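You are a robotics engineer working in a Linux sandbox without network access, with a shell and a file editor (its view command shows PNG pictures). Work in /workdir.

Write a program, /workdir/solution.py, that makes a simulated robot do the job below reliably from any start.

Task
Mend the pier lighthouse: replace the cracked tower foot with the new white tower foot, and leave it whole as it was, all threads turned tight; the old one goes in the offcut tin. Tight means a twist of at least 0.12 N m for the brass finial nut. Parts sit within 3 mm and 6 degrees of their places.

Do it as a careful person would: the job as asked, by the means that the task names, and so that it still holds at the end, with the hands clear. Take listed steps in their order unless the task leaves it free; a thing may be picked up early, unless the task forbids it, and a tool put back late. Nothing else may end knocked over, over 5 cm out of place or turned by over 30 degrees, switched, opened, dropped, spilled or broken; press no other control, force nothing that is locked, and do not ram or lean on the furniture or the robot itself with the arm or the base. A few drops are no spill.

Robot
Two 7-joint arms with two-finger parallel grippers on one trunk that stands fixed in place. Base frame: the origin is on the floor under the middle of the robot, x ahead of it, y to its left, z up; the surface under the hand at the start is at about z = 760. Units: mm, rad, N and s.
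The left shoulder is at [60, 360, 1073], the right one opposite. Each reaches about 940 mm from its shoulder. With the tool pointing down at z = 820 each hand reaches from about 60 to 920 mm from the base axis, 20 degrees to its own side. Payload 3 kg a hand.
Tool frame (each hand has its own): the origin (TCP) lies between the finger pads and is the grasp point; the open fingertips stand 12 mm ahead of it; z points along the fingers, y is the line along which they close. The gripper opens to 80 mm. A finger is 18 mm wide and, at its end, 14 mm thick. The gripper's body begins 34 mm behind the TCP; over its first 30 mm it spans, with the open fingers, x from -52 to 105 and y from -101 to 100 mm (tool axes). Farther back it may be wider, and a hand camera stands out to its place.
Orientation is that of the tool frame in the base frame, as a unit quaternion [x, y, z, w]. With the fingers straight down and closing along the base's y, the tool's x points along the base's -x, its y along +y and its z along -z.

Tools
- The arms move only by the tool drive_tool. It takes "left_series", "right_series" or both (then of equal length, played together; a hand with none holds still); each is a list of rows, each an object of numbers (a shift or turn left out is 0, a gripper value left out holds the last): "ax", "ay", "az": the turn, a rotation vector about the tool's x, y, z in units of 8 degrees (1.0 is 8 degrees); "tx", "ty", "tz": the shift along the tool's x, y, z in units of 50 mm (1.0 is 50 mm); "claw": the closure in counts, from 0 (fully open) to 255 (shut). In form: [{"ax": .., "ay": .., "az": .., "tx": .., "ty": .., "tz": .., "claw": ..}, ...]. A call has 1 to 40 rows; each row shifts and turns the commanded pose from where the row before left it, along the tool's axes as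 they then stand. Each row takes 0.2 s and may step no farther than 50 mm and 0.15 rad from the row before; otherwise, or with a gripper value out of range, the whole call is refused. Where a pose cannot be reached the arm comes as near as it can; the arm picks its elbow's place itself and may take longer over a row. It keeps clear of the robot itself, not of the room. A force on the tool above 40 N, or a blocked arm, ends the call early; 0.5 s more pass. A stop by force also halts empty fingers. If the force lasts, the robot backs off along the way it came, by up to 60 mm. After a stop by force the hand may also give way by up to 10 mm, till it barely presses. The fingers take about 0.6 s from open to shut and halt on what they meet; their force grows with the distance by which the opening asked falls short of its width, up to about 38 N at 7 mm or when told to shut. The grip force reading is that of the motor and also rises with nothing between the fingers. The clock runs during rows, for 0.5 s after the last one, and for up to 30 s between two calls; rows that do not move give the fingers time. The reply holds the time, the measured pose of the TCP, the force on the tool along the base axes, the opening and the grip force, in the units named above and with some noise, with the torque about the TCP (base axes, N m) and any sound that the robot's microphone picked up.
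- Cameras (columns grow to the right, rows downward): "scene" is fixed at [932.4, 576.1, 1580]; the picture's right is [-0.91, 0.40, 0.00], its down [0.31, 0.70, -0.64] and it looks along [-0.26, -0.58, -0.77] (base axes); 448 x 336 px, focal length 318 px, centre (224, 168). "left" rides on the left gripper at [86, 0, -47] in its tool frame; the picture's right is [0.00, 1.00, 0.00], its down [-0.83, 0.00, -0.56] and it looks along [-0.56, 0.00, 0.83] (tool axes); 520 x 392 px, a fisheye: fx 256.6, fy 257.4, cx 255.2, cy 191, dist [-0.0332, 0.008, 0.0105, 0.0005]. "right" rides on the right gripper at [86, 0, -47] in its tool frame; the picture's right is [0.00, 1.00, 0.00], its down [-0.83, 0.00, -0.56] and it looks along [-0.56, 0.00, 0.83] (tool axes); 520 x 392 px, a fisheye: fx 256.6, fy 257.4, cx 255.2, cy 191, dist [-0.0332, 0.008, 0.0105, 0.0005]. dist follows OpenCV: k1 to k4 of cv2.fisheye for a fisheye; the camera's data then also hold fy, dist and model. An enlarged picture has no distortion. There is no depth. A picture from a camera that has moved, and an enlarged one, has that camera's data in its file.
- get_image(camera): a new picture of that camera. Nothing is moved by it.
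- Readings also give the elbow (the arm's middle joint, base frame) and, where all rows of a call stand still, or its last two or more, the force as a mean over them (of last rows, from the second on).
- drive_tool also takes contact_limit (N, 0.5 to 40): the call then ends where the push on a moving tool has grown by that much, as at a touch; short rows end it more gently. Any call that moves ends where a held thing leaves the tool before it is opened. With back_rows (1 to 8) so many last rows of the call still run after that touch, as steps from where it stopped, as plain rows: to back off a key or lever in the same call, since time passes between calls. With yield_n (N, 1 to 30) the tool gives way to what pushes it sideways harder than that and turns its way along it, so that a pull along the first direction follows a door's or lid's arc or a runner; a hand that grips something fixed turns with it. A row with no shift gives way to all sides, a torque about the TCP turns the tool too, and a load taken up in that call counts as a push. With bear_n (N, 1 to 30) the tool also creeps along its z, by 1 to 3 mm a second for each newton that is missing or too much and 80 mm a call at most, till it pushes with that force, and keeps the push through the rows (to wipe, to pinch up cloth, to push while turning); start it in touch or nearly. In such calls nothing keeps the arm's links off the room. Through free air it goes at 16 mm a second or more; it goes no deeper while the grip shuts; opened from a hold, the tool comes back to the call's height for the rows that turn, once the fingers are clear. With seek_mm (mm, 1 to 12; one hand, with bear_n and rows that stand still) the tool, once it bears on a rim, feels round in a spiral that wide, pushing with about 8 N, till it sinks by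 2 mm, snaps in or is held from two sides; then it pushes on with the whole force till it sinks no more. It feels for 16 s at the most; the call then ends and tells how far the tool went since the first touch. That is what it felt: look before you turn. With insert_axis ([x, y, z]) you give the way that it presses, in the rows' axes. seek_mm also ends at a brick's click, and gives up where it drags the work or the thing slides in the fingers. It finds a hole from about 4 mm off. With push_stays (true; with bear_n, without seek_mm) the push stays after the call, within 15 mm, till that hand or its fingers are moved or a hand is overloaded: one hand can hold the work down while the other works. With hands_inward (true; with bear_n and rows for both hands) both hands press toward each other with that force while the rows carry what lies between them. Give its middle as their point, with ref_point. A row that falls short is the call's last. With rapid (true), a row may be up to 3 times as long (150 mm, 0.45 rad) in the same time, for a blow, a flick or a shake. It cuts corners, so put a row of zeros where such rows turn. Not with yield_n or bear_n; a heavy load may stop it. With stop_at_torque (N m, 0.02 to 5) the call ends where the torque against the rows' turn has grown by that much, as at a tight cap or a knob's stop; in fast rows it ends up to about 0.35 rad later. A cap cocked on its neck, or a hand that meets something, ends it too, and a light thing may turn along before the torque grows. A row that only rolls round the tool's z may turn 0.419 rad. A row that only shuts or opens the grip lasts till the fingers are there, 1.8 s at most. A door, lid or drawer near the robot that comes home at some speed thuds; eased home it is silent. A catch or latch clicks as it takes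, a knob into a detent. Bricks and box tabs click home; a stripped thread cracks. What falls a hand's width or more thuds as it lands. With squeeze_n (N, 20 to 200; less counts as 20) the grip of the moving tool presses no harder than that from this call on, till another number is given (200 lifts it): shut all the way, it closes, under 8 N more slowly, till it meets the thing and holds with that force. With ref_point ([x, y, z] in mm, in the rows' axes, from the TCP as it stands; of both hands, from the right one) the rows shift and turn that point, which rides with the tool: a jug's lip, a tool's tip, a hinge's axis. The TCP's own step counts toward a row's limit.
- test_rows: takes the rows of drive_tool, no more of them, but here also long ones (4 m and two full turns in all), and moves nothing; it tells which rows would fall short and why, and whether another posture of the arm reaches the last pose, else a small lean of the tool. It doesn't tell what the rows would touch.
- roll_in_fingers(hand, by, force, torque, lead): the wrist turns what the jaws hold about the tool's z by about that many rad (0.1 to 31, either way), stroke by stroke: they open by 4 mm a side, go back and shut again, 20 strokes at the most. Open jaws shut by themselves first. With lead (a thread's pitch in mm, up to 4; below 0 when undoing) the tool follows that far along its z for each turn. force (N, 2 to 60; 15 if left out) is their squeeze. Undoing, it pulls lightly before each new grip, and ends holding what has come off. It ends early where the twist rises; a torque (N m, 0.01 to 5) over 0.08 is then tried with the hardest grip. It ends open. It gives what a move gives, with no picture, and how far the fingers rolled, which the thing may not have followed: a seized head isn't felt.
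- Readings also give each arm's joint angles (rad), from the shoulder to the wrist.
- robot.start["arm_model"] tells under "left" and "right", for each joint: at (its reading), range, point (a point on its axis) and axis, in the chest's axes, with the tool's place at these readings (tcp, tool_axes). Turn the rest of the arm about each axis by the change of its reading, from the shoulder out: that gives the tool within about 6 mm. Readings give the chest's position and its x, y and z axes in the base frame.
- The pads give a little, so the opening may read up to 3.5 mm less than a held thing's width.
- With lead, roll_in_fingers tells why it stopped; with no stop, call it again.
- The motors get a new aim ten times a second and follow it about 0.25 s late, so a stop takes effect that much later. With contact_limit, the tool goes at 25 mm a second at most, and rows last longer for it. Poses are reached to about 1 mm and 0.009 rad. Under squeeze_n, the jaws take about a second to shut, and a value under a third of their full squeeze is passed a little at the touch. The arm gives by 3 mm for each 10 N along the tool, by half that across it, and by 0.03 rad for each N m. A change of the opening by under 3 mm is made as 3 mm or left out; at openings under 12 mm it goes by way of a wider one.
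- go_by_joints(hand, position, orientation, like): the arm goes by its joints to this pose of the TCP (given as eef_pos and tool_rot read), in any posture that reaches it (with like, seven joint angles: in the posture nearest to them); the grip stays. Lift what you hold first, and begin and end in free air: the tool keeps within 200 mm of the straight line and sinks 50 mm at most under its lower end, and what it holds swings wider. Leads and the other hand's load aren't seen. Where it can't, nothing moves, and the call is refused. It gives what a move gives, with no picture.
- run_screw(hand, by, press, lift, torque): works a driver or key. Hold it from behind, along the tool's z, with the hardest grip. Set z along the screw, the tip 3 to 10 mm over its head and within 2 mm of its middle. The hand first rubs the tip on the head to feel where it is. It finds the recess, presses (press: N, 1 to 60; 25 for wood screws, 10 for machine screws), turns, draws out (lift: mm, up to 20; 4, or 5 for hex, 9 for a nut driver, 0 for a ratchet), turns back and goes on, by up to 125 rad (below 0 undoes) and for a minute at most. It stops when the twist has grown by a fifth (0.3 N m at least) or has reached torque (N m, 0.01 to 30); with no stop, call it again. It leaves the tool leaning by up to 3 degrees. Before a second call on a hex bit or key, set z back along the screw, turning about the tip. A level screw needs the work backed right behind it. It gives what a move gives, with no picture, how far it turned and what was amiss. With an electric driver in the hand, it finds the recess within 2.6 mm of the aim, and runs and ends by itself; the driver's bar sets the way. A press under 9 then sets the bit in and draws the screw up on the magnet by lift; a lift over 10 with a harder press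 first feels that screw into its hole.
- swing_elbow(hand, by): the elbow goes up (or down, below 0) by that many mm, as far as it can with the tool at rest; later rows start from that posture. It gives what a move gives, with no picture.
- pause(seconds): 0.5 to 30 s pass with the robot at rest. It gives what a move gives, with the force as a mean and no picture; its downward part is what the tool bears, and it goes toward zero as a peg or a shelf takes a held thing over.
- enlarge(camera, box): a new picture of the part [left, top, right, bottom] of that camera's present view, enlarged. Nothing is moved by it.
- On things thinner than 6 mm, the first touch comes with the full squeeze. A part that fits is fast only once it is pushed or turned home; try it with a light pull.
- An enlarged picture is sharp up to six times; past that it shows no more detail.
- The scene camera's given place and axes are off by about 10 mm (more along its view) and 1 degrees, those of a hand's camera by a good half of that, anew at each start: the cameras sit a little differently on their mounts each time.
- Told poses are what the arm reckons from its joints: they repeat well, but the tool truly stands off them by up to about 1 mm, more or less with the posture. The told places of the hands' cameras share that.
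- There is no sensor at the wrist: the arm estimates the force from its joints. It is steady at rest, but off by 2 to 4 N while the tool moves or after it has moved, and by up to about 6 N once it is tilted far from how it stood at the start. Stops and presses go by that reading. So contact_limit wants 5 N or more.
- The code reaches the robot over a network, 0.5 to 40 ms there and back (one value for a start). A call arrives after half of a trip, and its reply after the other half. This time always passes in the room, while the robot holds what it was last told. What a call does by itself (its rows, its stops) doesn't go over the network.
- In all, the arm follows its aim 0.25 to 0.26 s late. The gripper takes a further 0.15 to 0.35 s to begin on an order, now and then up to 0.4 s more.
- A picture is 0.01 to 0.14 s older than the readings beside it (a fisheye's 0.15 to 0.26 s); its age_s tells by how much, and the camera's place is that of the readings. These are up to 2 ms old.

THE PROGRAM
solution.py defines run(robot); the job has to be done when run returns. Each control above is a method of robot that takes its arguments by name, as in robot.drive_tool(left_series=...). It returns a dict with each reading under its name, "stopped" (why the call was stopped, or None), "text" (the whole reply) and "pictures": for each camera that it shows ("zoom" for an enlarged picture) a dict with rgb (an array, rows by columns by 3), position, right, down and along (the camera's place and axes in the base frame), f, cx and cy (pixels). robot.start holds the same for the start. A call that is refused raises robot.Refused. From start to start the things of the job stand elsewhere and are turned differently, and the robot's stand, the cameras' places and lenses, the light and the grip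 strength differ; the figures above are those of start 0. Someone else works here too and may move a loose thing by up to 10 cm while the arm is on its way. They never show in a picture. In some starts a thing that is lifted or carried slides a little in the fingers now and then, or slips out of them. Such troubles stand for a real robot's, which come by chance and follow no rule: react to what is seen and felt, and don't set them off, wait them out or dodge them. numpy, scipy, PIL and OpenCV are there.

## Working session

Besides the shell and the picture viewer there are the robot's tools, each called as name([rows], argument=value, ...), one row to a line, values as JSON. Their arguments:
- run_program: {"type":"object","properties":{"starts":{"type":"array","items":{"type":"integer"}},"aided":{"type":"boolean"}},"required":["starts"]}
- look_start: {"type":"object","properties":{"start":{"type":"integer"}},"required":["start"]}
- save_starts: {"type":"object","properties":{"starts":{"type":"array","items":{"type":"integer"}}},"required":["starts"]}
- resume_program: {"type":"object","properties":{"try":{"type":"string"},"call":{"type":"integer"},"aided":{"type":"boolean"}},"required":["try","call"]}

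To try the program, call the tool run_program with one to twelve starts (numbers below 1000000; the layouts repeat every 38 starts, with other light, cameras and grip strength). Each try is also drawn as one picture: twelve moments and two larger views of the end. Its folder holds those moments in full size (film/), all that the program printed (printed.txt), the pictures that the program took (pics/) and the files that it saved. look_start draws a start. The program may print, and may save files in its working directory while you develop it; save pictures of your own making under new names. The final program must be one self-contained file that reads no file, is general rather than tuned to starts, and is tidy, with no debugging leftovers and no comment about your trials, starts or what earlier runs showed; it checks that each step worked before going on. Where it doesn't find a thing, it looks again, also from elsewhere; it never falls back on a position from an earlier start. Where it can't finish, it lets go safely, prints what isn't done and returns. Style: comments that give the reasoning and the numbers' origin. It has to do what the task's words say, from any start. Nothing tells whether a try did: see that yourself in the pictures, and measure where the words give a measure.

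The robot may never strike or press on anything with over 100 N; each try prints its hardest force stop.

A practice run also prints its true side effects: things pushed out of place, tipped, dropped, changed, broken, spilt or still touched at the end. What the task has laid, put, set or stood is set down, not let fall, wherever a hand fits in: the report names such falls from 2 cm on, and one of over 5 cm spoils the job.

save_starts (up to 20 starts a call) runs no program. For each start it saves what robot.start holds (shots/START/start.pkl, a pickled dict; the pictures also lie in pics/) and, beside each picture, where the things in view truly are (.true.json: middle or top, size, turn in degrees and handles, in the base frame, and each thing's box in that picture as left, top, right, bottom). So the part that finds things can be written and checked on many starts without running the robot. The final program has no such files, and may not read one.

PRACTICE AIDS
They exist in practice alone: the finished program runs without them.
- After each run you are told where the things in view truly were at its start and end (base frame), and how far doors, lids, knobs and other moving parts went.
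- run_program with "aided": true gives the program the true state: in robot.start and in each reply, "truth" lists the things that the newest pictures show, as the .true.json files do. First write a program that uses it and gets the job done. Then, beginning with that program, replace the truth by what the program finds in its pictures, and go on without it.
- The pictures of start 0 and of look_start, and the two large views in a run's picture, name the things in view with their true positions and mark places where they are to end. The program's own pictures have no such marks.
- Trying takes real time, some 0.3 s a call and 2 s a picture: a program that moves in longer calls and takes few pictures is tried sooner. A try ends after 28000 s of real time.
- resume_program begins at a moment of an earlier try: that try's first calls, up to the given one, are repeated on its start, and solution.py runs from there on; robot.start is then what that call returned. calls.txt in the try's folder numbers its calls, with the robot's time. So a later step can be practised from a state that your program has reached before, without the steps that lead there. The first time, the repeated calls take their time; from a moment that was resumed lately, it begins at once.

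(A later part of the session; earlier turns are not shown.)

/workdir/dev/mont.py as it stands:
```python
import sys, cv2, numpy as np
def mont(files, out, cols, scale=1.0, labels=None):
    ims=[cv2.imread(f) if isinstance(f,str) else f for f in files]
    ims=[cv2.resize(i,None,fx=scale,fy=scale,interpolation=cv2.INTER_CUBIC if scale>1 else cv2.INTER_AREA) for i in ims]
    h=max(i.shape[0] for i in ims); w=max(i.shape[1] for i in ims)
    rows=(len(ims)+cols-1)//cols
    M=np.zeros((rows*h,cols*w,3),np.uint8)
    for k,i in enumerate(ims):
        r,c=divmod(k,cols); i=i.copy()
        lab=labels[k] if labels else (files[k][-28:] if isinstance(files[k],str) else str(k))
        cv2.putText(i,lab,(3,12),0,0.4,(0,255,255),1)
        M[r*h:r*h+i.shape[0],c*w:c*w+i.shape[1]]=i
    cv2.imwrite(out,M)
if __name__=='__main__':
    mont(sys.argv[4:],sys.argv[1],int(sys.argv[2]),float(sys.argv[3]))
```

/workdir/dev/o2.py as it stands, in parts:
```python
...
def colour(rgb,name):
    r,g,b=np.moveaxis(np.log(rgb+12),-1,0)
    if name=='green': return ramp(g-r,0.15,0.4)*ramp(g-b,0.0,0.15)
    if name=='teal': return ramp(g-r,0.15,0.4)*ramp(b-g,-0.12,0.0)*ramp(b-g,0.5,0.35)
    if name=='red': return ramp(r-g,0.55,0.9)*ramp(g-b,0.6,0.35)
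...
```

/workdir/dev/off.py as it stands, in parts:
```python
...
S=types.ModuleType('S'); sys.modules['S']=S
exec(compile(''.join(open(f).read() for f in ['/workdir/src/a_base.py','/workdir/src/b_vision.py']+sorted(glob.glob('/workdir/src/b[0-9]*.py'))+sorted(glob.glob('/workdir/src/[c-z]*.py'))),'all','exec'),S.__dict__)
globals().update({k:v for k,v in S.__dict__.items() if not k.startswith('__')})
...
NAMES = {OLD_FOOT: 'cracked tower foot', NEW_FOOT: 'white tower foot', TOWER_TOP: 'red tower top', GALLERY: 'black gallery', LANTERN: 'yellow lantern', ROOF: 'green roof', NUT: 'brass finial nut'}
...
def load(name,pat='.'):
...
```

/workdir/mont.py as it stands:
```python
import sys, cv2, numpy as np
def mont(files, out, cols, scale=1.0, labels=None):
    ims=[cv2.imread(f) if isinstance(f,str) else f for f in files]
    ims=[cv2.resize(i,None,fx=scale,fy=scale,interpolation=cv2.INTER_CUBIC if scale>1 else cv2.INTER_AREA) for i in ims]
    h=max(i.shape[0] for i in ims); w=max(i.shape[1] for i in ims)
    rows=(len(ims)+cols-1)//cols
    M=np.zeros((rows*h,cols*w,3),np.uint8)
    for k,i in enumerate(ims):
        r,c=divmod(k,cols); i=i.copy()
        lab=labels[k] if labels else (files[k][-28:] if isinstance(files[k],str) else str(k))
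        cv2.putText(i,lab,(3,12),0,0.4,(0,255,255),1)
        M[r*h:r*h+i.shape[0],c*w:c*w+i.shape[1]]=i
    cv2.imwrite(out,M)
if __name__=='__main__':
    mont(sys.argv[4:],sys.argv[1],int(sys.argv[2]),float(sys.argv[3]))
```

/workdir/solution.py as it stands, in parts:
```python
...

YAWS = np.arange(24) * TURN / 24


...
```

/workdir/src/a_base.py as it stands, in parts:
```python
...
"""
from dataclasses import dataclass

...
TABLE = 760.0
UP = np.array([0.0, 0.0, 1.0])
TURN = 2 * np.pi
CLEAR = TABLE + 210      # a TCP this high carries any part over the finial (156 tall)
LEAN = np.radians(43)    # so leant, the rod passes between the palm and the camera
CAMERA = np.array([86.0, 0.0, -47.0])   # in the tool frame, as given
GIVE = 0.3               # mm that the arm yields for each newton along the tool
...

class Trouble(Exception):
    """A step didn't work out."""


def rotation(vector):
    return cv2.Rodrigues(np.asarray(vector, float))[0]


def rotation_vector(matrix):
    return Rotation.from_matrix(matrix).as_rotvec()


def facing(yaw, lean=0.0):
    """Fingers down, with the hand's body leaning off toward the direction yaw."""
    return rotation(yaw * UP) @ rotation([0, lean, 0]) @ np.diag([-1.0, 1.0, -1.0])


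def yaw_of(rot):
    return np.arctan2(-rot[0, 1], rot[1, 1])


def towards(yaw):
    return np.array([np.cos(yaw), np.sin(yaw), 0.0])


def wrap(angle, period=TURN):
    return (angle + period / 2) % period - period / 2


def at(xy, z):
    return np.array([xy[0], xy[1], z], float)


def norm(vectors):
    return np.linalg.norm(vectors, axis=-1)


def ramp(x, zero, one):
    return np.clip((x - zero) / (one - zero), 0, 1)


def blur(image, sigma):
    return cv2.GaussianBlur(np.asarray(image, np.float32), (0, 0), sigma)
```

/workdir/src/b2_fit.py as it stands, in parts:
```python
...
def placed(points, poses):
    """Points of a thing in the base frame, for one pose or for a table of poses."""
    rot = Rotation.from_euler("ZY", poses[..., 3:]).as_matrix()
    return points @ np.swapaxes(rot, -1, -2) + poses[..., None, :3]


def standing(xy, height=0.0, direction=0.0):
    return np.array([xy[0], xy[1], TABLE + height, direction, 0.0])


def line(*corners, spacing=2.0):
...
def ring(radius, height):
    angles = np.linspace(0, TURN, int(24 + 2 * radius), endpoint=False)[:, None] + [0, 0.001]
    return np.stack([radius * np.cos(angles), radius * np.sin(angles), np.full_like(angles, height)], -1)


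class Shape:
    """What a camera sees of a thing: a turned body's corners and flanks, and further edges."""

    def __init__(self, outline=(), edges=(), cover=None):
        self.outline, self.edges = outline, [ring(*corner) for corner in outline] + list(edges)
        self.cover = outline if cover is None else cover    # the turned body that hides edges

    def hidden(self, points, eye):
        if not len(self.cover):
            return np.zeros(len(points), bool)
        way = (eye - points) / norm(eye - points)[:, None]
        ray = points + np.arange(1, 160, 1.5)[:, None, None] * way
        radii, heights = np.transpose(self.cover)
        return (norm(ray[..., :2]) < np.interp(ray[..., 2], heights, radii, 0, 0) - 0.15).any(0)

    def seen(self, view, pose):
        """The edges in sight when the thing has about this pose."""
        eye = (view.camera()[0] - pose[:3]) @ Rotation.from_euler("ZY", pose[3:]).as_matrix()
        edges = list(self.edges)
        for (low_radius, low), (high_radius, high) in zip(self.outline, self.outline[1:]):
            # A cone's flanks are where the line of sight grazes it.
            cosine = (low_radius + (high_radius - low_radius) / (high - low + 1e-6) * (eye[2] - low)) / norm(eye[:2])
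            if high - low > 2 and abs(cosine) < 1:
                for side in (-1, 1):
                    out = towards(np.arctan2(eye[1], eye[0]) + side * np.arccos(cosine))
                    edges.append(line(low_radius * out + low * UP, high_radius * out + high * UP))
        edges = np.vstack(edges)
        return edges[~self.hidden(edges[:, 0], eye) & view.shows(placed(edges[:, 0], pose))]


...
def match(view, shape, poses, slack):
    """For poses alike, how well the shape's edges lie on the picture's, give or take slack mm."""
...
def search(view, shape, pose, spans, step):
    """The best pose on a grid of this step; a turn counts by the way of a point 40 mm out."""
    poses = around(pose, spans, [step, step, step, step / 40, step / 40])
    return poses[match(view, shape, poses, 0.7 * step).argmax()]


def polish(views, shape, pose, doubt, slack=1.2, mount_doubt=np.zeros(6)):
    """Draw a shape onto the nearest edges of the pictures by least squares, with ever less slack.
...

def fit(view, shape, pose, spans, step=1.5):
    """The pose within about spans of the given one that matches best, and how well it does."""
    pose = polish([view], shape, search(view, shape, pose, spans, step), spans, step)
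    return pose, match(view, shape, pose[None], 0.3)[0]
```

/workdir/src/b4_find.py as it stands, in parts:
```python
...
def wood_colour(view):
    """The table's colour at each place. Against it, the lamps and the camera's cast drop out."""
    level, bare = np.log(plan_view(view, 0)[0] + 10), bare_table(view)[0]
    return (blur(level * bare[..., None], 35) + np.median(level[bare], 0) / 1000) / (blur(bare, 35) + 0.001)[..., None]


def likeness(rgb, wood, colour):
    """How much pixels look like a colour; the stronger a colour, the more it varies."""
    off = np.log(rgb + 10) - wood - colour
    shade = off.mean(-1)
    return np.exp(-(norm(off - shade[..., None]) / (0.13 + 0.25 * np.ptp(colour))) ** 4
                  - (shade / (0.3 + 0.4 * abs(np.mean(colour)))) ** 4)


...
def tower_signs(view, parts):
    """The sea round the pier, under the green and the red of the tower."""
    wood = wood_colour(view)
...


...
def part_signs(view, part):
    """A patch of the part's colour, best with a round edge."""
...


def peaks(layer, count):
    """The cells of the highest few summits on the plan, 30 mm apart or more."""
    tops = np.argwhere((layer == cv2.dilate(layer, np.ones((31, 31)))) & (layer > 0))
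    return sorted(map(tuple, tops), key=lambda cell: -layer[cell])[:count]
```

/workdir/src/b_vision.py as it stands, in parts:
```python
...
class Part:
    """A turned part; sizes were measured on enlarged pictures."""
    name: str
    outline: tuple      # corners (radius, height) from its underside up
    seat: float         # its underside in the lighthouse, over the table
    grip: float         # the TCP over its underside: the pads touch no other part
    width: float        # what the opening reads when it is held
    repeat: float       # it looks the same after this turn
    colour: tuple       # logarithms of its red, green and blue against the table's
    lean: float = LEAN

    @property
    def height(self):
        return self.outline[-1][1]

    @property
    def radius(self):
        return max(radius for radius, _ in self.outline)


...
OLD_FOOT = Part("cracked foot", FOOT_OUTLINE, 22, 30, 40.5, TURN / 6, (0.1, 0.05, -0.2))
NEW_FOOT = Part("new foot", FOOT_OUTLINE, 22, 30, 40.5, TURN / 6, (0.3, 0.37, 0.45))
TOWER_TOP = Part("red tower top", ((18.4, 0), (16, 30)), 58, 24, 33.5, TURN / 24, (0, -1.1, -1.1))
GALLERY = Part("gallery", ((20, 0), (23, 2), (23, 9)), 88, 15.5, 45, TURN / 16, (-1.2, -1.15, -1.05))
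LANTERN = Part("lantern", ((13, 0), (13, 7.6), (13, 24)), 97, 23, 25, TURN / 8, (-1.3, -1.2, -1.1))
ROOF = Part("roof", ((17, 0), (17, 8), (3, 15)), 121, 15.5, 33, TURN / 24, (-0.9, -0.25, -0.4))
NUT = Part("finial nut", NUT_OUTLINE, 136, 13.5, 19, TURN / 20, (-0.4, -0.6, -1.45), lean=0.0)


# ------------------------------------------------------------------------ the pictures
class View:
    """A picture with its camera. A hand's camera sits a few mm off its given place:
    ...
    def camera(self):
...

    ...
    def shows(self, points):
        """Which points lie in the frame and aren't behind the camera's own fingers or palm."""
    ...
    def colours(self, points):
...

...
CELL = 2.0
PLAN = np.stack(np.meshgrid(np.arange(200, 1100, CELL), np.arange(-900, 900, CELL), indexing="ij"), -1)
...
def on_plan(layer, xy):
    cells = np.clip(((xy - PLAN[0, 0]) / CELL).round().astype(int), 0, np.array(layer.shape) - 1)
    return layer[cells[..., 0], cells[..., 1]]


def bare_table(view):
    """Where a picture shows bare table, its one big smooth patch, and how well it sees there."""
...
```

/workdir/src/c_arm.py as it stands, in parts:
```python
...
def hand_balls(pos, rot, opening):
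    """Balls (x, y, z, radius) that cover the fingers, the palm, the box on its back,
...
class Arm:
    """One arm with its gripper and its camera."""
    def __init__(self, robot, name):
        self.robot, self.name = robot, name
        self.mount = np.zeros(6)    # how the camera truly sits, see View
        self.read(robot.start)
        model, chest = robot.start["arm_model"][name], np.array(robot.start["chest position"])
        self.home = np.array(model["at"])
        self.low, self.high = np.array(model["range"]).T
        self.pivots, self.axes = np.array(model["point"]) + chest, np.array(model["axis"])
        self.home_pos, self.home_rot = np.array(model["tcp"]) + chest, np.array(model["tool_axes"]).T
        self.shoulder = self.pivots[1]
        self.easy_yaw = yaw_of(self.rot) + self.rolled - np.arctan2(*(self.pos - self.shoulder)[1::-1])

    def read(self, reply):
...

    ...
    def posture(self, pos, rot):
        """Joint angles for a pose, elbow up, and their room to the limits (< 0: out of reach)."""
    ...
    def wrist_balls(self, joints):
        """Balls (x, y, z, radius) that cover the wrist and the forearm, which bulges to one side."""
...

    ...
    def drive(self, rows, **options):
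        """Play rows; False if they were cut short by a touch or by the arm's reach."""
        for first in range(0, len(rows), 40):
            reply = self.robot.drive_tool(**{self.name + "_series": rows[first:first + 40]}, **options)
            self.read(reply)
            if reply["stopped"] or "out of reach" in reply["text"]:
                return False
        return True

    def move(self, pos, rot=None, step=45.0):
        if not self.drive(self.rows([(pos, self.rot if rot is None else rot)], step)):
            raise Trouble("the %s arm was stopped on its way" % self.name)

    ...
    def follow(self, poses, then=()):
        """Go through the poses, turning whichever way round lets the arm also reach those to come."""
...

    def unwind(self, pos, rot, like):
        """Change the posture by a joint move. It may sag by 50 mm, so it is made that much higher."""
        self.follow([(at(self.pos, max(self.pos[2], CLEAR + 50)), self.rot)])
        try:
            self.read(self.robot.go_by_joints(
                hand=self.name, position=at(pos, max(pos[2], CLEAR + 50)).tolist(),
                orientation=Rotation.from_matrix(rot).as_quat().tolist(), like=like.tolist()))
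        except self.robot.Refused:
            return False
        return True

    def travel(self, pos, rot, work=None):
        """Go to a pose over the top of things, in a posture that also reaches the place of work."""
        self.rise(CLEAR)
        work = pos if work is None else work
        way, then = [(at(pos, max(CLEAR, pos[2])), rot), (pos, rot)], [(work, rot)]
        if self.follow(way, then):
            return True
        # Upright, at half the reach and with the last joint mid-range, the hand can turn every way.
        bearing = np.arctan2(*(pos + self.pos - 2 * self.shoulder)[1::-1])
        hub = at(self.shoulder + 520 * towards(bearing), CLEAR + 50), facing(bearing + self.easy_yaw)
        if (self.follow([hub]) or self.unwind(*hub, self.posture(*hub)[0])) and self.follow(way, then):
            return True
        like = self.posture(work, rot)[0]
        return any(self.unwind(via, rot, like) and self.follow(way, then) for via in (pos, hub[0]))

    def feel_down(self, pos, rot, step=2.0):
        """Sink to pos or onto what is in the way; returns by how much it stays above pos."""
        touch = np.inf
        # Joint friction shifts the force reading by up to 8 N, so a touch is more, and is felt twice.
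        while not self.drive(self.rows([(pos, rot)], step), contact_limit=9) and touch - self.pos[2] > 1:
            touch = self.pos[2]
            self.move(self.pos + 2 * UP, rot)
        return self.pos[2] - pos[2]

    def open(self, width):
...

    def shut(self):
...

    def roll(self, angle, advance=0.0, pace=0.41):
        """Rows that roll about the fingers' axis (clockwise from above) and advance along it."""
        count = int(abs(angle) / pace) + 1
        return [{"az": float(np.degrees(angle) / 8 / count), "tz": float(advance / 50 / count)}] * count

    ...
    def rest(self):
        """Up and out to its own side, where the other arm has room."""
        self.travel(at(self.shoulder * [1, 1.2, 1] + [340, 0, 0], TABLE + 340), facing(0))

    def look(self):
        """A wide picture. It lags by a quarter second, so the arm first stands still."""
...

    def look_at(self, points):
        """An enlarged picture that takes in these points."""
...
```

```bash
cd /workdir && export OMP_NUM_THREADS=1 OPENBLAS_NUM_THREADS=1 && cat > dev/w4.py <<'E'
from off import *
L=pickle.load(open('runs/015_start100/log.pkl','rb')); o=None
for i,(tag,rep,last,T,call,args) in enumerate(L):
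    if i<308: continue
    r=[int(wrap(T[NAMES[p]]['yaw']-T['model pier']['yaw'],360)) for p in NEW[2:5]]
    if o is None or max(abs(a-b) for a,b in zip(r[:2],o[:2]))>1 or (i>340 and abs(r[2]-o[2])>1): print(i,tag,call,args,r,T['model pier']['yaw'],T['model pier']['tilt'],last['right_eef_pos'],last['right_finger_gap'],[T[NAMES[p]]['foot_top_z'] for p in NEW[3:]]); o=r
E
python3 dev/w4.py | head -20
```

```text
308 held lantern drive_tool {'right_series': 9, 'contact_limit': 9} [1, -3, 1] -30.0 0 [613.8, -77.4, 882.9] 25.1 [[857.0, 881.0], [760.0, 775.0], [760.0, 780.0]]
341 on roof enlarge {'camera': 'right', 'box': [191, 228, 318, 355]} [1, -2, 31] -30.0 0 [613.6, -78.1, 934.4] 49.4 [[857.0, 881.0], [881.0, 896.0], [760.0, 780.0]]
379 do2 drive_tool {'right_series': 1} [0, -4, 30] -29.0 0 [612.2, -78.5, 913.0] 19.2 [[857.0, 881.0], [881.0, 896.0], [899.0, 919.0]]
381 do2 drive_tool {'right_series': 14} [1, 7, 42] -29.0 0 [612.0, -78.6, 914.1] 38.1 [[857.0, 881.0], [881.0, 896.0], [899.0, 919.0]]
387 do3 drive_tool {'right_series': 14} [0, 6, 40] -30.0 0 [611.7, -77.4, 912.0] 37.3 [[857.0, 881.0], [881.0, 896.0], [898.0, 918.0]]
442 snug1 drive_tool {'right_series': 1} [0, 6, 38] -31.0 0 [610.0, -79.5, 908.2] 19.2 [[857.0, 881.0], [881.0, 896.0], [896.0, 916.0]]
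```

```bash
cd /workdir && python3 - <<'E'
import pickle,glob,collections,re
C=collections.Counter()
for f in ['runs/015_start101/log.pkl','runs/015_start102/log.pkl','runs/015_start114/log.pkl']:
    L=pickle.load(open(f,'rb'))
    for i,(tag,rep,last,T,call,args) in enumerate(L):
        if rep.get('stopped'): C[re.sub(r'[\d.]+','#',rep['stopped'])]+=1
        if '101' in f and 91<=i<=95: print(i,call,args,rep.get('stopped'),rep.get('heard'),last['right_finger_gap'],last['right_grasp_force'],last['time'])
for k in C: print(C[k],k)
E
```

```text
91 enlarge {'camera': 'right', 'box': [143, 114, 372, 343]} None None 19.2 22.5 118.6
92 drive_tool {'right_series': 3} None None 20.1 0.0 120.4
93 test_rows {'right_series': 5} None None 20.1 0.0 120.4
94 drive_tool {'right_series': 9} stopped in row 1 (right hand): the held thing left the tool; the commanded pose is now the measured one thud 0.0 17.1 120.9
95 test_rows {'right_series': 9} None None 0.0 17.1 120.9
1 stopped in row # (right hand): the held thing left the tool; the commanded pose is now the measured one
26 stopped in row # (right hand): the force on the tool changed by as much as was asked; the commanded pose now lies on the row's line, as far along as the tool got
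1 stopped in row # (right hand): the arm was blocked; the commanded pose is now the measured one
9 stopped in row # (right hand): the arm was blocked (forearm on something outside); the commanded pose is now the measured one
2 stopped in row # (left hand): the force on the tool changed by as much as was asked; the commanded pose now lies on the row's line, as far along as the tool got
```

```bash
cd /workdir && python3 - <<'E'
def edit(p,*pairs):
    s=open(p).read()
    for a,b in pairs:
        if isinstance(a,tuple):
            i=s.index(a[0]); j=s.index(a[1],i) if a[1] else len(s); s=s[:i]+b+s[j:]
        else:
            assert s.count(a)==1,(p,a,s.count(a)); s=s.replace(a,b)
    open(p,'w').write(s)
import inspect
open('dev/ed.py','w').write('''def edit(p,*pairs):
    p='/workdir/src/'+p+'.py'; s=open(p).read()
    for a,b in pairs:
        if isinstance(a,tuple):
            i=s.index(a[0]); j=s.index(a[1],i) if a[1] else len(s); s=s[:i]+b+s[j:]
        else:
            assert s.count(a)==1,(p,a,s.count(a)); s=s.replace(a,b)
    open(p,'w').write(s)
''')
edit('src/a_base.py',(('class Trouble','def rotation('),'''class Trouble(Exception):
    """The job can't be finished."""


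class Setback(Trouble):
    """A step didn't work out, and is worth another go."""


class Blocked(Setback):
    """An arm didn't get where it was sent."""


'''),('def norm(','''def cage(xy, radius, low, high):
    """Points round an upright cylinder, its heights counted from the table."""
    return [at(xy, TABLE + height) + radius * towards(side * TURN / 8) for height in (low, high) for side in range(8)]


def norm('''))
edit('src/b_vision.py',("    lean: float = LEAN\n","    marks: tuple = ()   # radius and height of its dark windows or bars, which show how it is turned\n    lean: float = LEAN\n"),
 ("(0.3, 0.37, 0.45))","(0.3, 0.37, 0.45), (19.7, 24.5))"),("(-1.3, -1.2, -1.1))","(-1.3, -1.2, -1.1), (13, 12))"),
 ("lean=0.0)\n","lean=0.0)\nUPPER_PARTS = [TOWER_TOP, GALLERY, LANTERN, ROOF, NUT]\n"))
edit('src/b2_fit.py',(('def fit(',None),'''def fit(view, shape, poses, spans, step=1.5, doubt=None):
    """The pose that matches best within about spans of any of the given ones, and how well it does."""
    rough = [search(view, shape, pose, spans, step) for pose in np.atleast_2d(poses)]
    rough.sort(key=lambda pose: -match(view, shape, pose[None], 0.7 * step)[0])
    fine = [polish([view], shape, pose, doubt or spans, step) for pose in rough[:6]]
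    return max(((pose, match(view, shape, pose[None], 0.3)[0]) for pose in fine), key=lambda pair: pair[1])


'''))
edit('src/c_arm.py',
 ("        self.read(robot.start)\n","        self.held, self.twist = None, 0.0   # the part in the fingers, and its heading less the hand's\n        self.read(robot.start)\n"),
 ('''            self.read(reply)
            if reply''','''            self.read(reply)
            if self.held and (self.gap < self.held.width / 2 or "left the tool" in reply["text"]):
                part, self.held = self.held, None
                raise Setback("the %s slipped out of the fingers" % part.name)
            if reply'''),
 (('    def move(','    def unwind'),'''    def move(self, pos, rot=None, step=45.0, long_way=False, **options):
        if not self.drive(self.rows([(pos, self.rot if rot is None else rot)], step, long_way), **options):
            raise Blocked("the %s arm was stopped on its way" % self.name)

    def rise(self, height):
        if self.pos[2] < height - 2:
            self.move(at(self.pos, height), step=20.0)

    def swing(self, pos, rot, then=()):
        """Go to a pose, turning whichever way round lets the arm also reach the places to come."""
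        for long_way in (False, True):
            rows = self.rows([(place, rot) for place in (pos, *then)], 120.0, long_way, pace=0.3)
            if "every row is in reach" in self.robot.test_rows(**{self.name + "_series": rows})["text"]:
                self.move(pos, rot, long_way=long_way)
                return True
        return False

'''),
 ("self.follow([(at(self.pos, max(self.pos[2], CLEAR + 50)), self.rot)])","self.swing(at(self.pos, max(self.pos[2], CLEAR + 50)), self.rot)"),
 (('    def travel(','    def feel_down'),'''    def travel(self, pos, rot, work=None):
        """Go to a pose over the top of things, in a posture that also reaches the place of work."""
        self.rise(CLEAR)
        over, then = at(pos, max(CLEAR, pos[2])), [pos, pos if work is None else work]
        # Upright, at half the reach and with the last joint mid-range, the hand can turn every way.
        bearing = np.arctan2(*(pos + self.pos - 2 * self.shoulder)[1::-1])
        hub = at(self.shoulder + 520 * towards(bearing), CLEAR + 50), facing(bearing + self.easy_yaw)
        detours = (lambda: True,
                   lambda: self.swing(*hub) or self.unwind(*hub, self.posture(*hub)[0]),
                   lambda: self.unwind(pos, rot, self.posture(then[1], rot)[0]),
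                   lambda: self.unwind(hub[0], rot, self.posture(then[1], rot)[0]))
        if not any(detour() and self.swing(over, rot, then) for detour in detours):
            raise Blocked("the %s arm has no way to its place" % self.name)
        if pos[2] < CLEAR:      # down among the things it goes slowly, ready to stop
            self.move(pos, rot, contact_limit=18)

'''),
 ('''    def roll(''','''    def grip(self, part, heading):
        """Shut the fingers on a part, and check by their opening that they have it."""
        self.shut()
        if abs(self.gap - part.width) > 3:
            self.open(part.width + 16)
            raise Setback("the fingers missed the %s" % part.name)
        self.held, self.twist = part, heading - yaw_of(self.rot)

    def release(self, margin=16):
        self.held = None
        self.open(self.gap + margin)

    def roll('''),
 ("self.travel(at(self.shoulder * [1, 1.2, 1] + [340, 0, 0], TABLE + 340), facing(0))","""place = at(self.shoulder * [1, 1.2, 1] + [340, 0, 0], TABLE + 340)
        if norm(self.pos - place) > 20:
            self.travel(place, facing(0))"""))
E
cat > src/b3_shapes.py <<'E'
# -------------------------------------------------------------------------- the shapes
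# All measured on enlarged pictures. The pier is a plate with an eight-sided plinth and two decks.

BORE = 2.9              # radius
RAILING = (22.5, 15)    # the gallery's top rail: radius and height
TIP = 145               # the rod's tip over the table
PIER_EDGES = [line((65, 32, 9), (-65, 32, 9), (-65, -32, 9), (65, -32, 9), (65, 32, 9), spacing=3),
              line(*[28.3 * towards(corner * TURN / 8) + 22 * UP for corner in range(9)], spacing=3),
              *[line((25 * end, 11, 21), (63 * end, 11, 21), (63 * end, -11, 21), (25 * end, -11, 21), spacing=3)
                for end in (-1, 1)]]
TIN_RIM = line(*[(54.5 * np.sign(np.cos(angle)), 34.5 * np.sign(np.sin(angle)), 28) + 10 * towards(angle)
                 for angle in (np.arange(25) + 0.5) * TURN / 24], spacing=3)
TIN = Shape(edges=[TIN_RIM])
ROD_TIP = Shape(((2.5, TIP - 8), (2.5, TIP - 1), (1.5, TIP)), [ring(2.5, TIP - 1), ring(1.5, TIP)])


def stacked(parts):
    return [(radius, part.seat + height) for part in parts for radius, height in part.outline]


def part_shape(part):
    corners = [*part.outline, (BORE, 0)] + [(BORE, part.height)] * (part is not NUT) + [RAILING] * (part is GALLERY)
    return Shape(part.outline, [ring(*corner) for corner in corners])


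def tower_shape(parts):
    """The pier with these parts on its rod. The nut only hides things, since its height varies."""
    outline = stacked([part for part in parts if part is not NUT])
    corners = outline + [(RAILING[0], GALLERY.seat + RAILING[1])] * (GALLERY in parts)
    return Shape(outline, PIER_EDGES + [ring(*corner) for corner in corners], stacked(parts))


def waist(part, pose):
    """The middle of the stretch where a part is wide enough to be gripped."""
    heights = [height for radius, height in part.outline if radius > 0.82 * part.radius]
    return placed((min(heights) + max(heights)) / 2 * UP, pose)[0]


def resting_poses(part, xy):
    """The ways in which a part can rest here: upright, on its side, and on its head or its point."""
    ways = [(0, 0)] + [(yaw, np.pi / 2) for yaw in YAWS]
    ways += [(yaw, np.radians(138)) for yaw in YAWS] if part in (ROOF, NUT) else [(0, np.pi)]
    poses = []
    for direction, tilt in ways:
        lowest = min(height * np.cos(tilt) - radius * np.sin(tilt) for radius, height in part.outline)
        pose = np.array([0, 0, TABLE - lowest, direction, tilt])
        poses.append(pose + [*(xy - waist(part, pose)[:2]), 0, 0, 0])
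    return poses


def true_heading(view, part, pose, heading):
    """The heading nearest to the given one at which the part's dark marks lie as in the picture."""
    if not part.marks:
        return heading
    (radius, height), angles = part.marks, np.radians(np.arange(360))
    out = np.array([towards(angle) for angle in angles])
    points = placed(height * UP, pose) + radius * out + np.arange(-2, 3)[:, None, None] * UP
    facing_camera = (out * (view.camera()[0] - points[0])).sum(1)
    level = np.log(view.colours(points).mean((0, 2)) + 10)
    dark = grey_closing(level, int(np.degrees(part.repeat) / 2), mode="wrap") - level
    wave = facing_camera.clip(0) * view.shows(points[0]) * dark * np.exp(1j * angles * TURN / part.repeat)
    return heading + wrap(np.angle(wave.sum()) * part.repeat / TURN - heading, part.repeat)


def calibrate(views, shape, pose):
    """Find how the camera truly sits on the hand, from views of a thing that stands still.
    The camera's shift turns with the hand and the thing's place doesn't, which tells them apart."""
    for span, step in ((33, 3), (6, 1.5)):
        found = [search(view, shape, pose, (span, span, span, 0, 0), step)[:3] - pose[:3] for view in views]
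        causes = np.vstack([np.c_[-view.camera()[1], np.eye(3)[:, :2]] for view in views])
        shifts = np.linalg.lstsq(causes, np.ravel(found), rcond=None)[0]
        views[0].arm.mount[:3] += shifts[:3]
        pose = pose + [*shifts[3:], 0, 0, 0]
    for slack in (3, 1):
        pose = polish(views, shape, pose, (5, 5, 0, 0.1, 0), slack, (4, 4, 10, 1, 1, 1))
    return pose, min(match(view, shape, pose[None], 0.3)[0] for view in views)


E
cat > src/d_plan.py <<'E'
# --------------------------------------------------------------------------- the bench

def turns(pos, liked, lean, step=YAWS[1], cost=0.0):
    """Options (cost, TCP, orientation) for a hand at pos, turned from the liked yaw in such steps."""
    return [(cost + 0.8 * np.sqrt(abs(wrap(turn))), pos, facing(liked + turn, lean))
            for turn in np.arange(0, TURN - 0.01, step)]


class Bench:
    """What is known to be on the table, and where a hand has room among it."""

    def __init__(self):
        self.pier = self.tin = None             # their poses; the rod stands on the pier's middle
        self.stack = [OLD_FOOT, *UPPER_PARTS]   # on the rod, from below
        self.places = {}                        # the poses of the parts on the table or in the tin
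        self.headings = {}                      # how these are turned about their axes
        self.bare_votes = self.all_votes = 0.0
        self.free = None                        # distance to the nearest thing; < 0 within things

    def note(self, view):
        bare, weight = bare_table(view)
        self.bare_votes, self.all_votes = self.bare_votes + bare * weight, self.all_votes + weight
        bare = (self.bare_votes > 0.6 * self.all_votes + 0.01).astype(np.uint8)
        outside, inside = (cv2.distanceTransform(mask, cv2.DIST_L2, 5) for mask in (bare, 1 - bare))
        self.free = CELL * (outside - inside)

    def posts(self, but):
        """The known things as upright cylinders (x, y, radius, height), the tower first."""
        posts = [(*self.pier[:2], 24, 156)]
        posts += [(*(self.pier[:3] + step * towards(self.pier[3]))[:2], 14, 24) for step in (-55, -35, 35, 55)]
        posts += [(x, y, 2, z - TABLE) for x, y, z in placed(TIN_RIM[::3, 0], self.tin)]
        posts += [(*waist(part, pose)[:2], part.radius, max(part.height, 16))
                  for part, pose in self.places.items() if part is not but]
        return np.array(posts)

    def crowding(self, balls, posts, pos):
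        """A cost for coming within 15 mm of known things, and a milder one for the others,
        which are taken to be the taller the wider they are."""
        if norm(pos[:2] - self.pier[:2]) < 10:      # working on the tower itself
            posts = posts[1:]
        beside = np.maximum(norm(balls[:, None, :2] - posts[:, :2]) - posts[:, 2], 0)
        above = np.maximum(balls[:, 2:3] - TABLE - posts[:, 3], 0)
        room = (np.hypot(beside, above) - balls[:, 3:]).min()
        unknown = (beside.min(1) > 45) & (norm(balls[:, :2] - pos[:2]) > 45)
        guessed = np.clip(10 - 2 * on_plan(self.free, balls[:, :2]), 0, 170) * unknown
        return 20 * ramp(room, 15, -8) ** 2 + 3 * ramp(TABLE + guessed - balls[:, 2] + balls[:, 3], 0, 40).max()

    def stance(self, arm, part, options):
        """The TCP and orientation, among the options, that leave the hand and the arm's joints most room."""
        posts, best = self.posts(part), (np.inf, None, None)
        options = [(cost + self.crowding(hand_balls(pos, rot, part.width + 14), posts, pos), pos, rot)
                   for cost, pos, rot in options]
        for cost, pos, rot in sorted(options, key=lambda option: option[0]):
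            if cost > best[0] - 0.2:
                break
            joints, room = arm.posture(pos, rot)
            if room > 0:
                room = min(room, arm.posture(at(pos + ASIDE * towards(yaw_of(rot)), CLEAR), rot)[1])
            cost += 6 * ramp(room, 0.6, 0) ** 2 + 3 * self.crowding(arm.wrist_balls(joints), posts, pos)
            if room > 0 and cost < best[0]:
                best = cost, pos, rot
        if best[1] is None:
            raise Trouble("the %s hand can't reach the place of the %s" % (arm.name, part.name))
        return best[1:]

    def free_spots(self, arms, near):
        """The best few (cost, place) to stand a part: on bare table, apart, and in easy reach."""
        spots = PLAN[::10, ::10].reshape(-1, 2)
        cost = 20 * ramp(on_plan(self.free, spots), 50, 10) ** 2 + norm(spots - near[:2]) / 250
        keep_off = [(self.pier, 130), (self.tin, 130)]
        for pose, apart in keep_off + [(pose, 120 if part is NEW_FOOT else 70) for part, pose in self.places.items()]:
            cost += 20 * ramp(norm(spots - pose[:2]), apart, apart - 25) ** 2
        for arm in arms:
            cost += 10 * ramp(np.abs(norm(spots - arm.shoulder[:2]) - 550), 200, 350) ** 2
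        return [(cost[index], spots[index]) for index in np.argsort(cost)[:20]]


E
cat > src/e_survey.py <<'E'
# ---------------------------------------------------------------------- finding things

REACH = 810     # from the shoulder; farther out a hand can't lean every way
LOOKOUTS = [np.array([x, y]) for x in (450, 800) for y in (-600, -250, 100, 450)]
# A thing that is there matches by about 0.6, and one that isn't by under 0.3. Less is asked of the
# tower, whose drawing leaves out more, and more of a part that is sought among lookalikes.
TOWER_THERE, THERE, SURELY_THERE = 0.33, 0.4, 0.5


class Eyes:
    """Finds the things with the hands' cameras and keeps the bench's knowledge of them up to date."""

    def __init__(self, arms, bench):
        self.arms, self.bench, self.active = arms, bench, arms[0]

    def use(self, arm):
        """One arm works at a time, with the other out of its way."""
        for other in self.arms:
            if other is not arm:
                other.rest()
        self.active = arm
        return arm

    def arm_for(self, place, liked):
        return min(self.arms, key=lambda arm: max(norm(place[:2] - arm.shoulder[:2]), REACH) - (arm is liked))

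    def look_over(self, spot, yaw):
        """A wide picture with the spot near its middle: the camera looks 34 degrees ahead of the fingers."""
        if not self.active.held:
            self.active.release()
        arm = self.use(self.arm_for(spot, self.active))
        out = at(spot, arm.shoulder[2]) - 90 * towards(yaw) - arm.shoulder
        arm.travel(at(arm.shoulder + out * np.clip(norm(out), 380, 740) / norm(out), TABLE + 270), facing(yaw))
        if not arm.held:
            arm.open(80)
        view = arm.look()
        self.bench.note(view)
        return view

    def likely_places(self, name, near, signs):
        """Yield (picture, place) from three sides of where a thing should be, then from all over the table."""
        lookouts = [(near[:2], yaw) for yaw in (0, 1.1, -1.1)]
        lookouts += [(spot, 0) for spot in sorted(LOOKOUTS, key=lambda spot: norm(spot - near[:2]))]
        for spot, yaw in lookouts:
            try:
                view = self.look_over(spot, yaw)
            except Blocked:
                continue
            for cell in peaks(signs(view) * np.exp(-(norm(PLAN - spot) / 350) ** 2), 4):
                yield view, PLAN[cell]
        raise Trouble("the %s is nowhere to be seen" % name)

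    def find_oblong(self, name, near, signs, shape, top, enough):
        """Find the pier or the tin. The first of them that a camera sees also serves to calibrate it."""
        for wide, xy in self.likely_places(name, near, signs):
            arm, raw = wide.arm, not wide.arm.mount.any()
            view = arm.look_at(cage(xy, 95, 0, top))
            poses = [standing(xy, 0, near[3] + turn) for turn in np.arange(-3, 3) * np.pi / 6]
            pose, score = fit(view, shape, poses, (27, 27, 27 * raw, 0.26, 0), 4.5)
            if score > enough:
                return self.calibrate_on(view, shape, standing(pose, 0, pose[3]), top, enough) if raw else pose

    def calibrate_on(self, view, shape, pose, top, enough):
        arm, views = view.arm, [view]
        arm.travel(at(pose, TABLE + top + 80), facing(0))
        for roll, height in ((-2.35, 80), (-0.8, 25), (2.35, 80), (0.8, 25)):
            arm.drive(arm.roll(roll - arm.rolled, arm.pos[2] - (TABLE + top + height)))
            views.append(arm.look_at(cage(pose, 75, 0, 28) + cage(pose, 30, top, top)))
        pose, score = calibrate(views, shape, pose)
        if score < enough:
            arm.mount = np.zeros(6)
            raise Setback("the pictures for calibrating the %s camera disagree" % arm.name)
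        return pose

    def find_tower(self):
        stack = self.bench.stack
        self.bench.pier = self.find_oblong("lighthouse", self.bench.pier, lambda view: tower_signs(view, stack),
                                           tower_shape(stack), NUT.seat + NUT.height, TOWER_THERE)

    def find_tin(self):
        self.bench.tin = self.find_oblong("offcut tin", self.bench.tin, tin_signs, TIN, 80, SURELY_THERE)

    def find_part(self, part, near):
        """Find a part that isn't where it was: back on the rod, or on the table whichever way up."""
        bench, shape, looked_at = self.bench, part_shape(part), None
        its_turn = part.seat == OLD_FOOT.seat + sum(below.height for below in bench.stack)
        for wide, xy in self.likely_places(part.name, near, lambda view: part_signs(view, part)):
            if its_turn and wide is not looked_at and norm(near[:2] - bench.pier[:2]) < 60:
                looked_at = wide
                if self.height_on_rod(wide.arm.look_at(cage(bench.pier, 30, 20, 160)), part) is not None:
                    return bench.stack.append(part)
            if any(norm(xy - pose[:2]) < 25 for pose in [bench.pier, *bench.places.values()]):
                continue
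            view = wide.arm.look_at(cage(xy, part.radius + 20, 0, part.height))
            pose, score = fit(view, shape, resting_poses(part, xy), (15, 15, 0, 0, 0), 2.5, (5, 5, 2, 0.2, 0.1))
            if score > SURELY_THERE and colour_share(wide, part, pose) > 0.15:
                bench.places[part] = pose
                return

    def watch_tower(self, arm, also=()):
        """Look at the tower from where the hand is. The pier is loose, and creeps while it is worked on."""
        bench = self.bench
        view = arm.look_at(cage(bench.pier, 26, 0, 160) + list(also))
        pose, score = fit(view, tower_shape(bench.stack), bench.pier, (6, 6, 0, 0.3, 0))
        if score < TOWER_THERE:
            self.find_tower()
            raise Setback("the pier wasn't where it had been")
        bench.pier = pose
        return view

    def height_on_rod(self, view, part):
        """How far over its seat a part sits on the rod; None if it isn't there."""
        pose, score = fit(view, part_shape(part), standing(self.bench.pier, part.seat + 3), (1, 1, 6, 0, 0), 1.0)
        return pose[2] - TABLE - part.seat if score > TOWER_THERE else None

    def watch_part(self, arm, part, pose):
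        """The exact pose of a part that should lie under the open hand."""
        view = arm.look_at(cage(waist(part, pose), 42, 0, part.height))
        upright = abs(pose[4]) < 0.4
        spans = (7.5, 7.5, 1, 0, 0) if upright else (7.5, 7.5, 3, 0.1, 0.03)
        pose, score = fit(view, part_shape(part), pose * [1, 1, 1, 1, not upright], spans)
        if score < THERE:
            raise Setback("the %s wasn't where it had been" % part.name)
        self.bench.headings[part] = true_heading(view, part, pose, self.bench.headings.get(part, 0.0))
        return pose


def held_pose(view, part):
    """How a part sits in the fingers. It can slide along the pads and tilt between them.
    A flat part looks much the same when tilted either way from the line of sight, so less tilt wins."""
    nominal = np.r_[view.pos - part.grip * UP, yaw_of(view.rot), 0]
    fits = [fit(view, part_shape(part), nominal + [0, 0, 0, 0, tilt], (9, 9, 6, 0, 0), doubt=(3, 3, 3, 0, 0.1))
            for tilt in (-0.24, -0.12, 0, 0.12, 0.24)]
    return max(fits, key=lambda pair: pair[1] - 0.3 * abs(pair[0][4]))


E
cat > src/f_job.py <<'E'
# ----------------------------------------------------------------------------- the job

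PITCH = 0.8             # of the rod's M5 thread
THREAD = 4.4            # how far over its seat the nut leaves the thread, as pictures show it
STROKE = 5.1            # the last joint's range, less a margin
PRESS = 7 * GIVE        # 7 N on the nut keep the loose pier from turning along, and start the thread
NUT_OPEN = 38           # the fingers swing back round the nut with 9 mm to spare


class Job:
    """The steps of the repair. Each starts from what the bench knows, so it can be tried again."""

    def __init__(self, robot):
        self.robot, self.bench = robot, Bench()
        self.arms = [Arm(robot, "right"), Arm(robot, "left")]
        self.eyes = Eyes(self.arms, self.bench)
        self.arm = self.tin_arm = self.arms[0]      # the one that works on the tower, and at the tin
        self.rod_yaw = 0.0                          # the side from which the hand works on the tower
        self.wound = 0.0                            # how far the nut has been turned onto the thread

    def steps(self):
        """What there is to do: (in words, the step, the part that it needs)."""
        return ([("find the tin", self.survey_tin, None), ("find the lighthouse", self.survey_tower, None)]
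                + [("take off the " + part.name, self.take_off, part) for part in UPPER_PARTS[::-1]]
                + [("put the cracked foot in the tin", self.discard, OLD_FOOT)]
                + [("put on the " + part.name, self.put_on, part) for part in [NEW_FOOT, *UPPER_PARTS]]
                + [("check the lighthouse", self.inspect, None)])

    def attempt(self, step, part):
        for _ in range(10):
            try:
                if part not in [None, *self.bench.stack, *self.bench.places, *(arm.held for arm in self.arms)]:
                    last_seen = self.eyes.active.pos
                    self.eyes.find_tower()      # a falling part may have pushed the pier
                    self.eyes.find_part(part, last_seen)
                return step(part) if part else step()
            except Setback as setback:
                print("Trying again: %s." % setback)
        raise Trouble("the step kept going wrong")

    def rough_pose(self, signs):
        """Where the first pictures agree that a thing is; their cameras differ by some 20 mm there."""
        arms = {arm.name: arm for arm in self.arms}
        views = [View(picture, arms.get(name)) for name, picture in self.robot.start["pictures"].items()]
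        if self.bench.free is None:
            for view in views:
                self.bench.note(view)
        layer = sum(blur(cv2.dilate(signs(view), np.ones((9, 9))), 3) for view in views)
        return standing(PLAN[np.unravel_index(layer.argmax(), layer.shape)])

    def survey_tin(self):
        bench = self.bench
        bench.tin = self.rough_pose(tin_signs)
        self.eyes.find_tin()
        self.tin_arm = self.eyes.active

    def survey_tower(self):
        bench = self.bench
        bench.pier = self.rough_pose(lambda view: tower_signs(view, bench.stack))
        self.eyes.find_tower()
        self.arm = self.eyes.active
        self.eyes.find_part(NEW_FOOT, bench.pier)

    # Carrying parts

    def approach(self, arm, part, options, above, aside=0.0):
        """Choose among the options and go to so far above it; returns its TCP and orientation."""
        self.eyes.use(arm)
        while True:
            pos, rot = self.bench.stance(arm, part, options)
            try:
                arm.travel(pos + above * UP + aside * towards(yaw_of(rot)), rot, pos)
                return pos, rot
            except Blocked:
                options = [option for option in options
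                           if norm(option[1] - pos) > 60 or norm(rotation_vector(option[2] @ rot.T)) > 0.4]

    def take(self, arm, part):
        """Get a part upright into this hand. What only the other hand reaches comes by way of the table."""
        other = self.arms[1 - self.arms.index(arm)]
        if arm.held:
            return
        if other.held or self.eyes.arm_for(self.bench.places.get(part, self.bench.pier), arm) is other:
            self.take(other, part)
            self.park(other, self.arms)
        if part in self.bench.stack:
            self.lift_off(part)
        else:
            self.pick(arm, part)

    def pick(self, arm, part):
        bench, pose = self.bench, self.bench.places[part]
        if abs(pose[4]) > 0.4:
            self.stand_up(arm, part)
        # Gripped as it was taken off, it goes back turned as it was.
        liked = self.rod_yaw + bench.headings.get(part, bench.pier[3]) - bench.pier[3]
        self.grasp(arm, part, turns(at(pose, TABLE + part.grip), liked, part.lean))

    def grasp(self, arm, part, options):
        arm.open(70)
        pos, rot = self.approach(arm, part, options, 45)
        expected = self.bench.places.pop(part)
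        pose = self.eyes.watch_part(arm, part, expected)
        pos = at(pos + waist(part, pose) - waist(part, expected), pos[2])
        arm.open(part.width + 14)
        arm.move(pos + 30 * UP, rot)
        if arm.feel_down(pos, rot, 5) > 4:
            raise Setback("something is in the way of the fingers at the %s" % part.name)
        arm.grip(part, self.bench.headings[part])

    def stand_up(self, arm, part):
        """Tip a fallen part toward upright by as much as the hand can swing over the table: from its
        camera nearly touching to its back nearly touching. Set down within 45 degrees, it rights itself."""
        pose, forward, back = self.bench.places[part], np.radians(48), np.radians(-24)
        middle = waist(part, pose)
        pos, step = at(middle, max(middle[2], TABLE + 15)), YAWS[1] if pose[4] > 2.8 else TURN
        self.grasp(arm, part, turns(pos, pose[3], forward, step) + turns(pos, pose[3] + np.pi, back, step))
        self.park(arm, [arm], back if arm.rot[2, 0] > 0 else forward)
        raise Setback("the %s had to be stood up" % part.name)

    def park(self, arm, arms, lean=None):
        """Stand the held part on free table, in reach of these arms."""
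        part, options = arm.held, []
        for cost, spot in self.bench.free_spots(arms, self.bench.pier):
            options += turns(at(spot, TABLE + part.grip), yaw_of(arm.rot), lean or part.lean, cost=cost)
        self.set_down(arm, *self.approach(arm, part, options, 25))

    def set_down(self, arm, pos, rot):
        """Let go only once the table bears the part, then see that it stands."""
        part = arm.held
        if not 1.5 < arm.feel_down(at(pos, TABLE + 8), rot) < part.grip + 12:
            raise Setback("the %s didn't come down on the table" % part.name)
        arm.release(10)
        arm.rise(pos[2] + 45)
        self.bench.headings[part] = arm.twist + yaw_of(rot)
        self.bench.places[part] = self.eyes.watch_part(arm, part, standing(pos))

    # Taking the tower apart

    def lift_off(self, part):
        arm, bench = self.arm, self.bench
        height = TABLE + part.seat + part.grip
        arm.open(70)
        _, rot = self.approach(arm, part, turns(at(bench.pier, height), self.rod_yaw, part.lean), TABLE + 180 - height)
        self.eyes.watch_tower(arm)
        arm.open(part.width + 16)
        arm.move(at(bench.pier, TABLE + 175), rot)
        if arm.feel_down(at(bench.pier, height), rot, 5) > 4:
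            raise Setback("something is in the way of the fingers at the %s" % part.name)
        if part is NUT:
            self.unscrew()
        else:
            self.rod_yaw = yaw_of(rot)
        bench.stack.remove(part)
        arm.grip(part, bench.pier[3])
        arm.move(at(arm.pos, TABLE + TIP + part.grip + 15), step=15.0)

    def take_off(self, part):
        self.take(self.arm, part)
        self.park(self.arm, [self.arm])

    def discard(self, part):
        arm, bench = self.tin_arm, self.bench
        self.take(arm, part)
        _, rot = self.approach(arm, part, turns(at(bench.tin, TABLE + part.grip), bench.tin[3] + np.pi / 2, part.lean),
                               130, ASIDE)
        pose, score = fit(arm.look_at(cage(bench.tin, 95, 0, 28)), TIN, bench.tin, (6, 6, 0, 0.1, 0))
        if score < SURELY_THERE:
            self.eyes.find_tin()
            raise Setback("the tin wasn't where it had been")
        bench.tin = pose
        arm.move(at(pose, TABLE + part.grip + 50), rot)
        self.set_down(arm, at(pose, TABLE + part.grip), rot)

    # Building it up again

    def put_on(self, part):
        arm, bench = self.arm, self.bench
        if not (part is NUT and part in bench.stack and self.wound):
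            self.take(arm, part)
            self.thread(part)
            self.wound = 0.0
        if part is NUT:
            return self.tighten()
        arm.rise(TABLE + 175)
        height = self.eyes.height_on_rod(self.eyes.watch_tower(arm), part)
        if height is None or height > 3:
            bench.stack.remove(part)
            raise Setback("the %s isn't on its seat" % part.name)

    def thread(self, part):
        """Lead the held part over the rod and down onto its seat; the nut onto the top of the thread."""
        arm, bench = self.arm, self.bench
        liked = self.rod_yaw + wrap(bench.pier[3] - arm.twist - self.rod_yaw, part.repeat)
        options = turns(at(bench.pier, TABLE + part.seat + part.grip), liked, part.lean, part.repeat)
        self.approach(arm, part, options, TIP + 12 - part.seat, 0 if part is NUT else ASIDE)
        # The bore clears the rod by 0.5 mm. One picture of both the part and the rod's tip
        # gives their distance to 0.3 mm, since the camera's errors are the same for both.
        view = self.eyes.watch_tower(arm, cage(arm.pos, part.radius + 5, TIP, TIP + 12 + part.height))
        tip = at(search(view, ROD_TIP, bench.pier, (1.5, 1.5, 0, 0, 0), 0.3), TABLE + TIP)
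        pose, score = held_pose(view, part)
        if score < THERE or abs(pose[4]) > 0.11:
            self.regrip("the %s has slid in the fingers" % part.name)
        # The rod has room between palm and camera for a few degrees more or less of lean.
        heading = true_heading(view, part, pose, arm.twist + yaw_of(arm.rot))
        rot = facing(yaw_of(arm.rot) + np.clip(wrap(bench.pier[3] - heading, part.repeat), -0.1, 0.1),
                     part.lean and part.lean - np.clip(pose[4], -0.06, 0.04))
        entry, grip = tip - (placed(np.outer((0, part.grip), UP), pose) - arm.pos) @ arm.rot @ rot.T
        for nudge in ((0, 0, 0), (1.2, 0, 0), (-1.2, 0, 0), (0, 1.2, 0), (0, -1.2, 0)):
            for height in (9, 4):       # the second move takes up what the first fell short
                arm.move(entry + nudge + height * UP, rot)
            if arm.feel_down(entry + nudge - 8 * UP, rot) < 6:
                break
        else:
            self.regrip("the %s didn't go onto the rod" % part.name)
        seat = at(grip + nudge, entry[2] - TIP + part.seat)
        if part is not NUT and abs(arm.feel_down(seat - 5 * UP, rot, 5) - 5) > 3:
            self.regrip("the %s stuck on the rod" % part.name)
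        arm.release()
        bench.stack.append(part)

    def regrip(self, why):
        self.park(self.arm, [self.arm])
        raise Setback(why)

    # The nut

    def grip_nut(self, roll):
        """Swing the open fingers back to this roll and take the nut anew; returns its height over its seat."""
        arm, bench = self.arm, self.bench
        arm.open(NUT_OPEN)
        if norm(arm.pos - at(bench.pier, TABLE + 152)) > 12:
            arm.travel(at(bench.pier, TABLE + 155), facing(yaw_of(arm.rot)))
        arm.drive(arm.roll(roll - arm.rolled))
        height = self.eyes.height_on_rod(self.eyes.watch_tower(arm), NUT)
        if height is not None:
            arm.move(at(bench.pier, TABLE + NUT.seat + NUT.grip + np.clip(height, 0, 5)), facing(yaw_of(arm.rot)))
            arm.shut()
        if abs(arm.gap - NUT.width) > 3:
            bench.stack.remove(NUT)
            raise Setback("the nut isn't on the rod")
        return height

    def turn_nut(self, angle):
        arm = self.arm
        arm.drive(arm.roll(0, PRESS) + arm.roll(angle, PITCH * angle / TURN) + arm.roll(0, -PRESS))

    def unscrew(self):
        """Undo the nut till it has stopped rising, then try by a small lift that the pier stays behind."""
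        arm, bench, strokes_at_top = self.arm, self.bench, 0
        for _ in range(12):
            strokes_at_top += self.grip_nut(STROKE / 2) > THREAD - 0.7
            self.turn_nut(-STROKE)
            if strokes_at_top == 4:
                break
        arm.move(arm.pos + 7 * UP)
        view = arm.look_at(cage(bench.pier, 26, 0, 167))
        if fit(view, tower_shape(bench.stack), bench.pier, (3, 3, 7.5, 0.1, 0))[0][2] > TABLE + 3.5:
            arm.move(arm.pos - 7 * UP)
            arm.release()
            raise Setback("the nut was still on its thread")

    def tighten(self):
        """Run the nut down, then go on in small steps till the pier turns along. Pressed down with 7 N
        on corners 70 mm out it takes a twist of 0.25 N m or more for that, twice what is asked."""
        arm, bench = self.arm, self.bench
        while (self.wound + STROKE) * PITCH / TURN < THREAD + 0.2:
            self.grip_nut(-STROKE / 2)
            self.turn_nut(STROKE)
            self.wound += STROKE
        for _ in range(4):
            height, heading = self.grip_nut(-STROKE / 2), bench.pier[3]
            arm.drive(arm.roll(0, PRESS))
            while arm.rolled < STROKE / 2 and heading - bench.pier[3] < 0.06:
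                if not arm.drive(arm.roll(0.22, PITCH * 0.22 / TURN)):
                    break
                self.eyes.watch_tower(arm)
            if heading - bench.pier[3] >= 0.06:
                break
        arm.open(NUT_OPEN)
        height = self.eyes.height_on_rod(self.eyes.watch_tower(arm), NUT)
        if height is None or height > 2.2:
            self.wound = 0.0
            raise Setback("the nut didn't run down to the roof")

    def inspect(self):
        """Look the whole tower over, and take the hands away."""
        self.eyes.find_tower()
        for arm in self.arms:
            arm.rest()

    def give_up(self):
        """Set down what is held and lift the hands clear, as far as that can be done."""
        for arm in self.arms:
            with suppress(Trouble, self.robot.Refused):
                if arm.held:
                    self.park(arm, [arm])
            with suppress(Trouble, self.robot.Refused):
                if arm.held:
                    arm.feel_down(at(arm.pos, TABLE), arm.rot, 5)
                arm.release()
                arm.rise(CLEAR)


def run(robot):
    job = Job(robot)
    steps = job.steps()
    for done, (_, step, part) in enumerate(steps):
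        try:
            job.attempt(step, part)
        except (Trouble, robot.Refused) as trouble:
            job.give_up()
            print("Stopped: %s. Not done: %s." % (trouble, ", ".join(words for words, _, _ in steps[done:])))
            return
    print("The lighthouse is mended and the cracked foot is in the tin.")
E
cd dev && python3 - <<'E'
from ed import edit
edit('a_base',("from dataclasses","from contextlib import suppress\nfrom dataclasses"),("CLEAR = ","YAWS = np.arange(24) * TURN / 24\nCLEAR = "),("CAMERA = ","ASIDE = 33               # so far toward the camera, a held part doesn't hide what it is to go onto\nCAMERA = "))
edit('b2_fit',("a turned body's corners and flanks, and further edges","its edges, and the flanks of a turned body"),("[ring(*corner) for corner in outline] + list(edges)","edges"))
edit('b4_find',("def peaks(",'''def colour_share(view, part, pose):
    """How much of a part, if it had this pose, would have its colour."""
    points = placed(np.vstack([ring(0.6 * radius, height)[:, 0] for radius, height in part.outline]), pose)
    return likeness(view.colours(points[None]), on_plan(wood_colour(view), pose[:2]), part.colour).mean()


def peaks('''))
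edit('b_vision',("np.array(layer.shape) - 1","np.array(layer.shape[:2]) - 1"))
E
```

```text
(no output)
```

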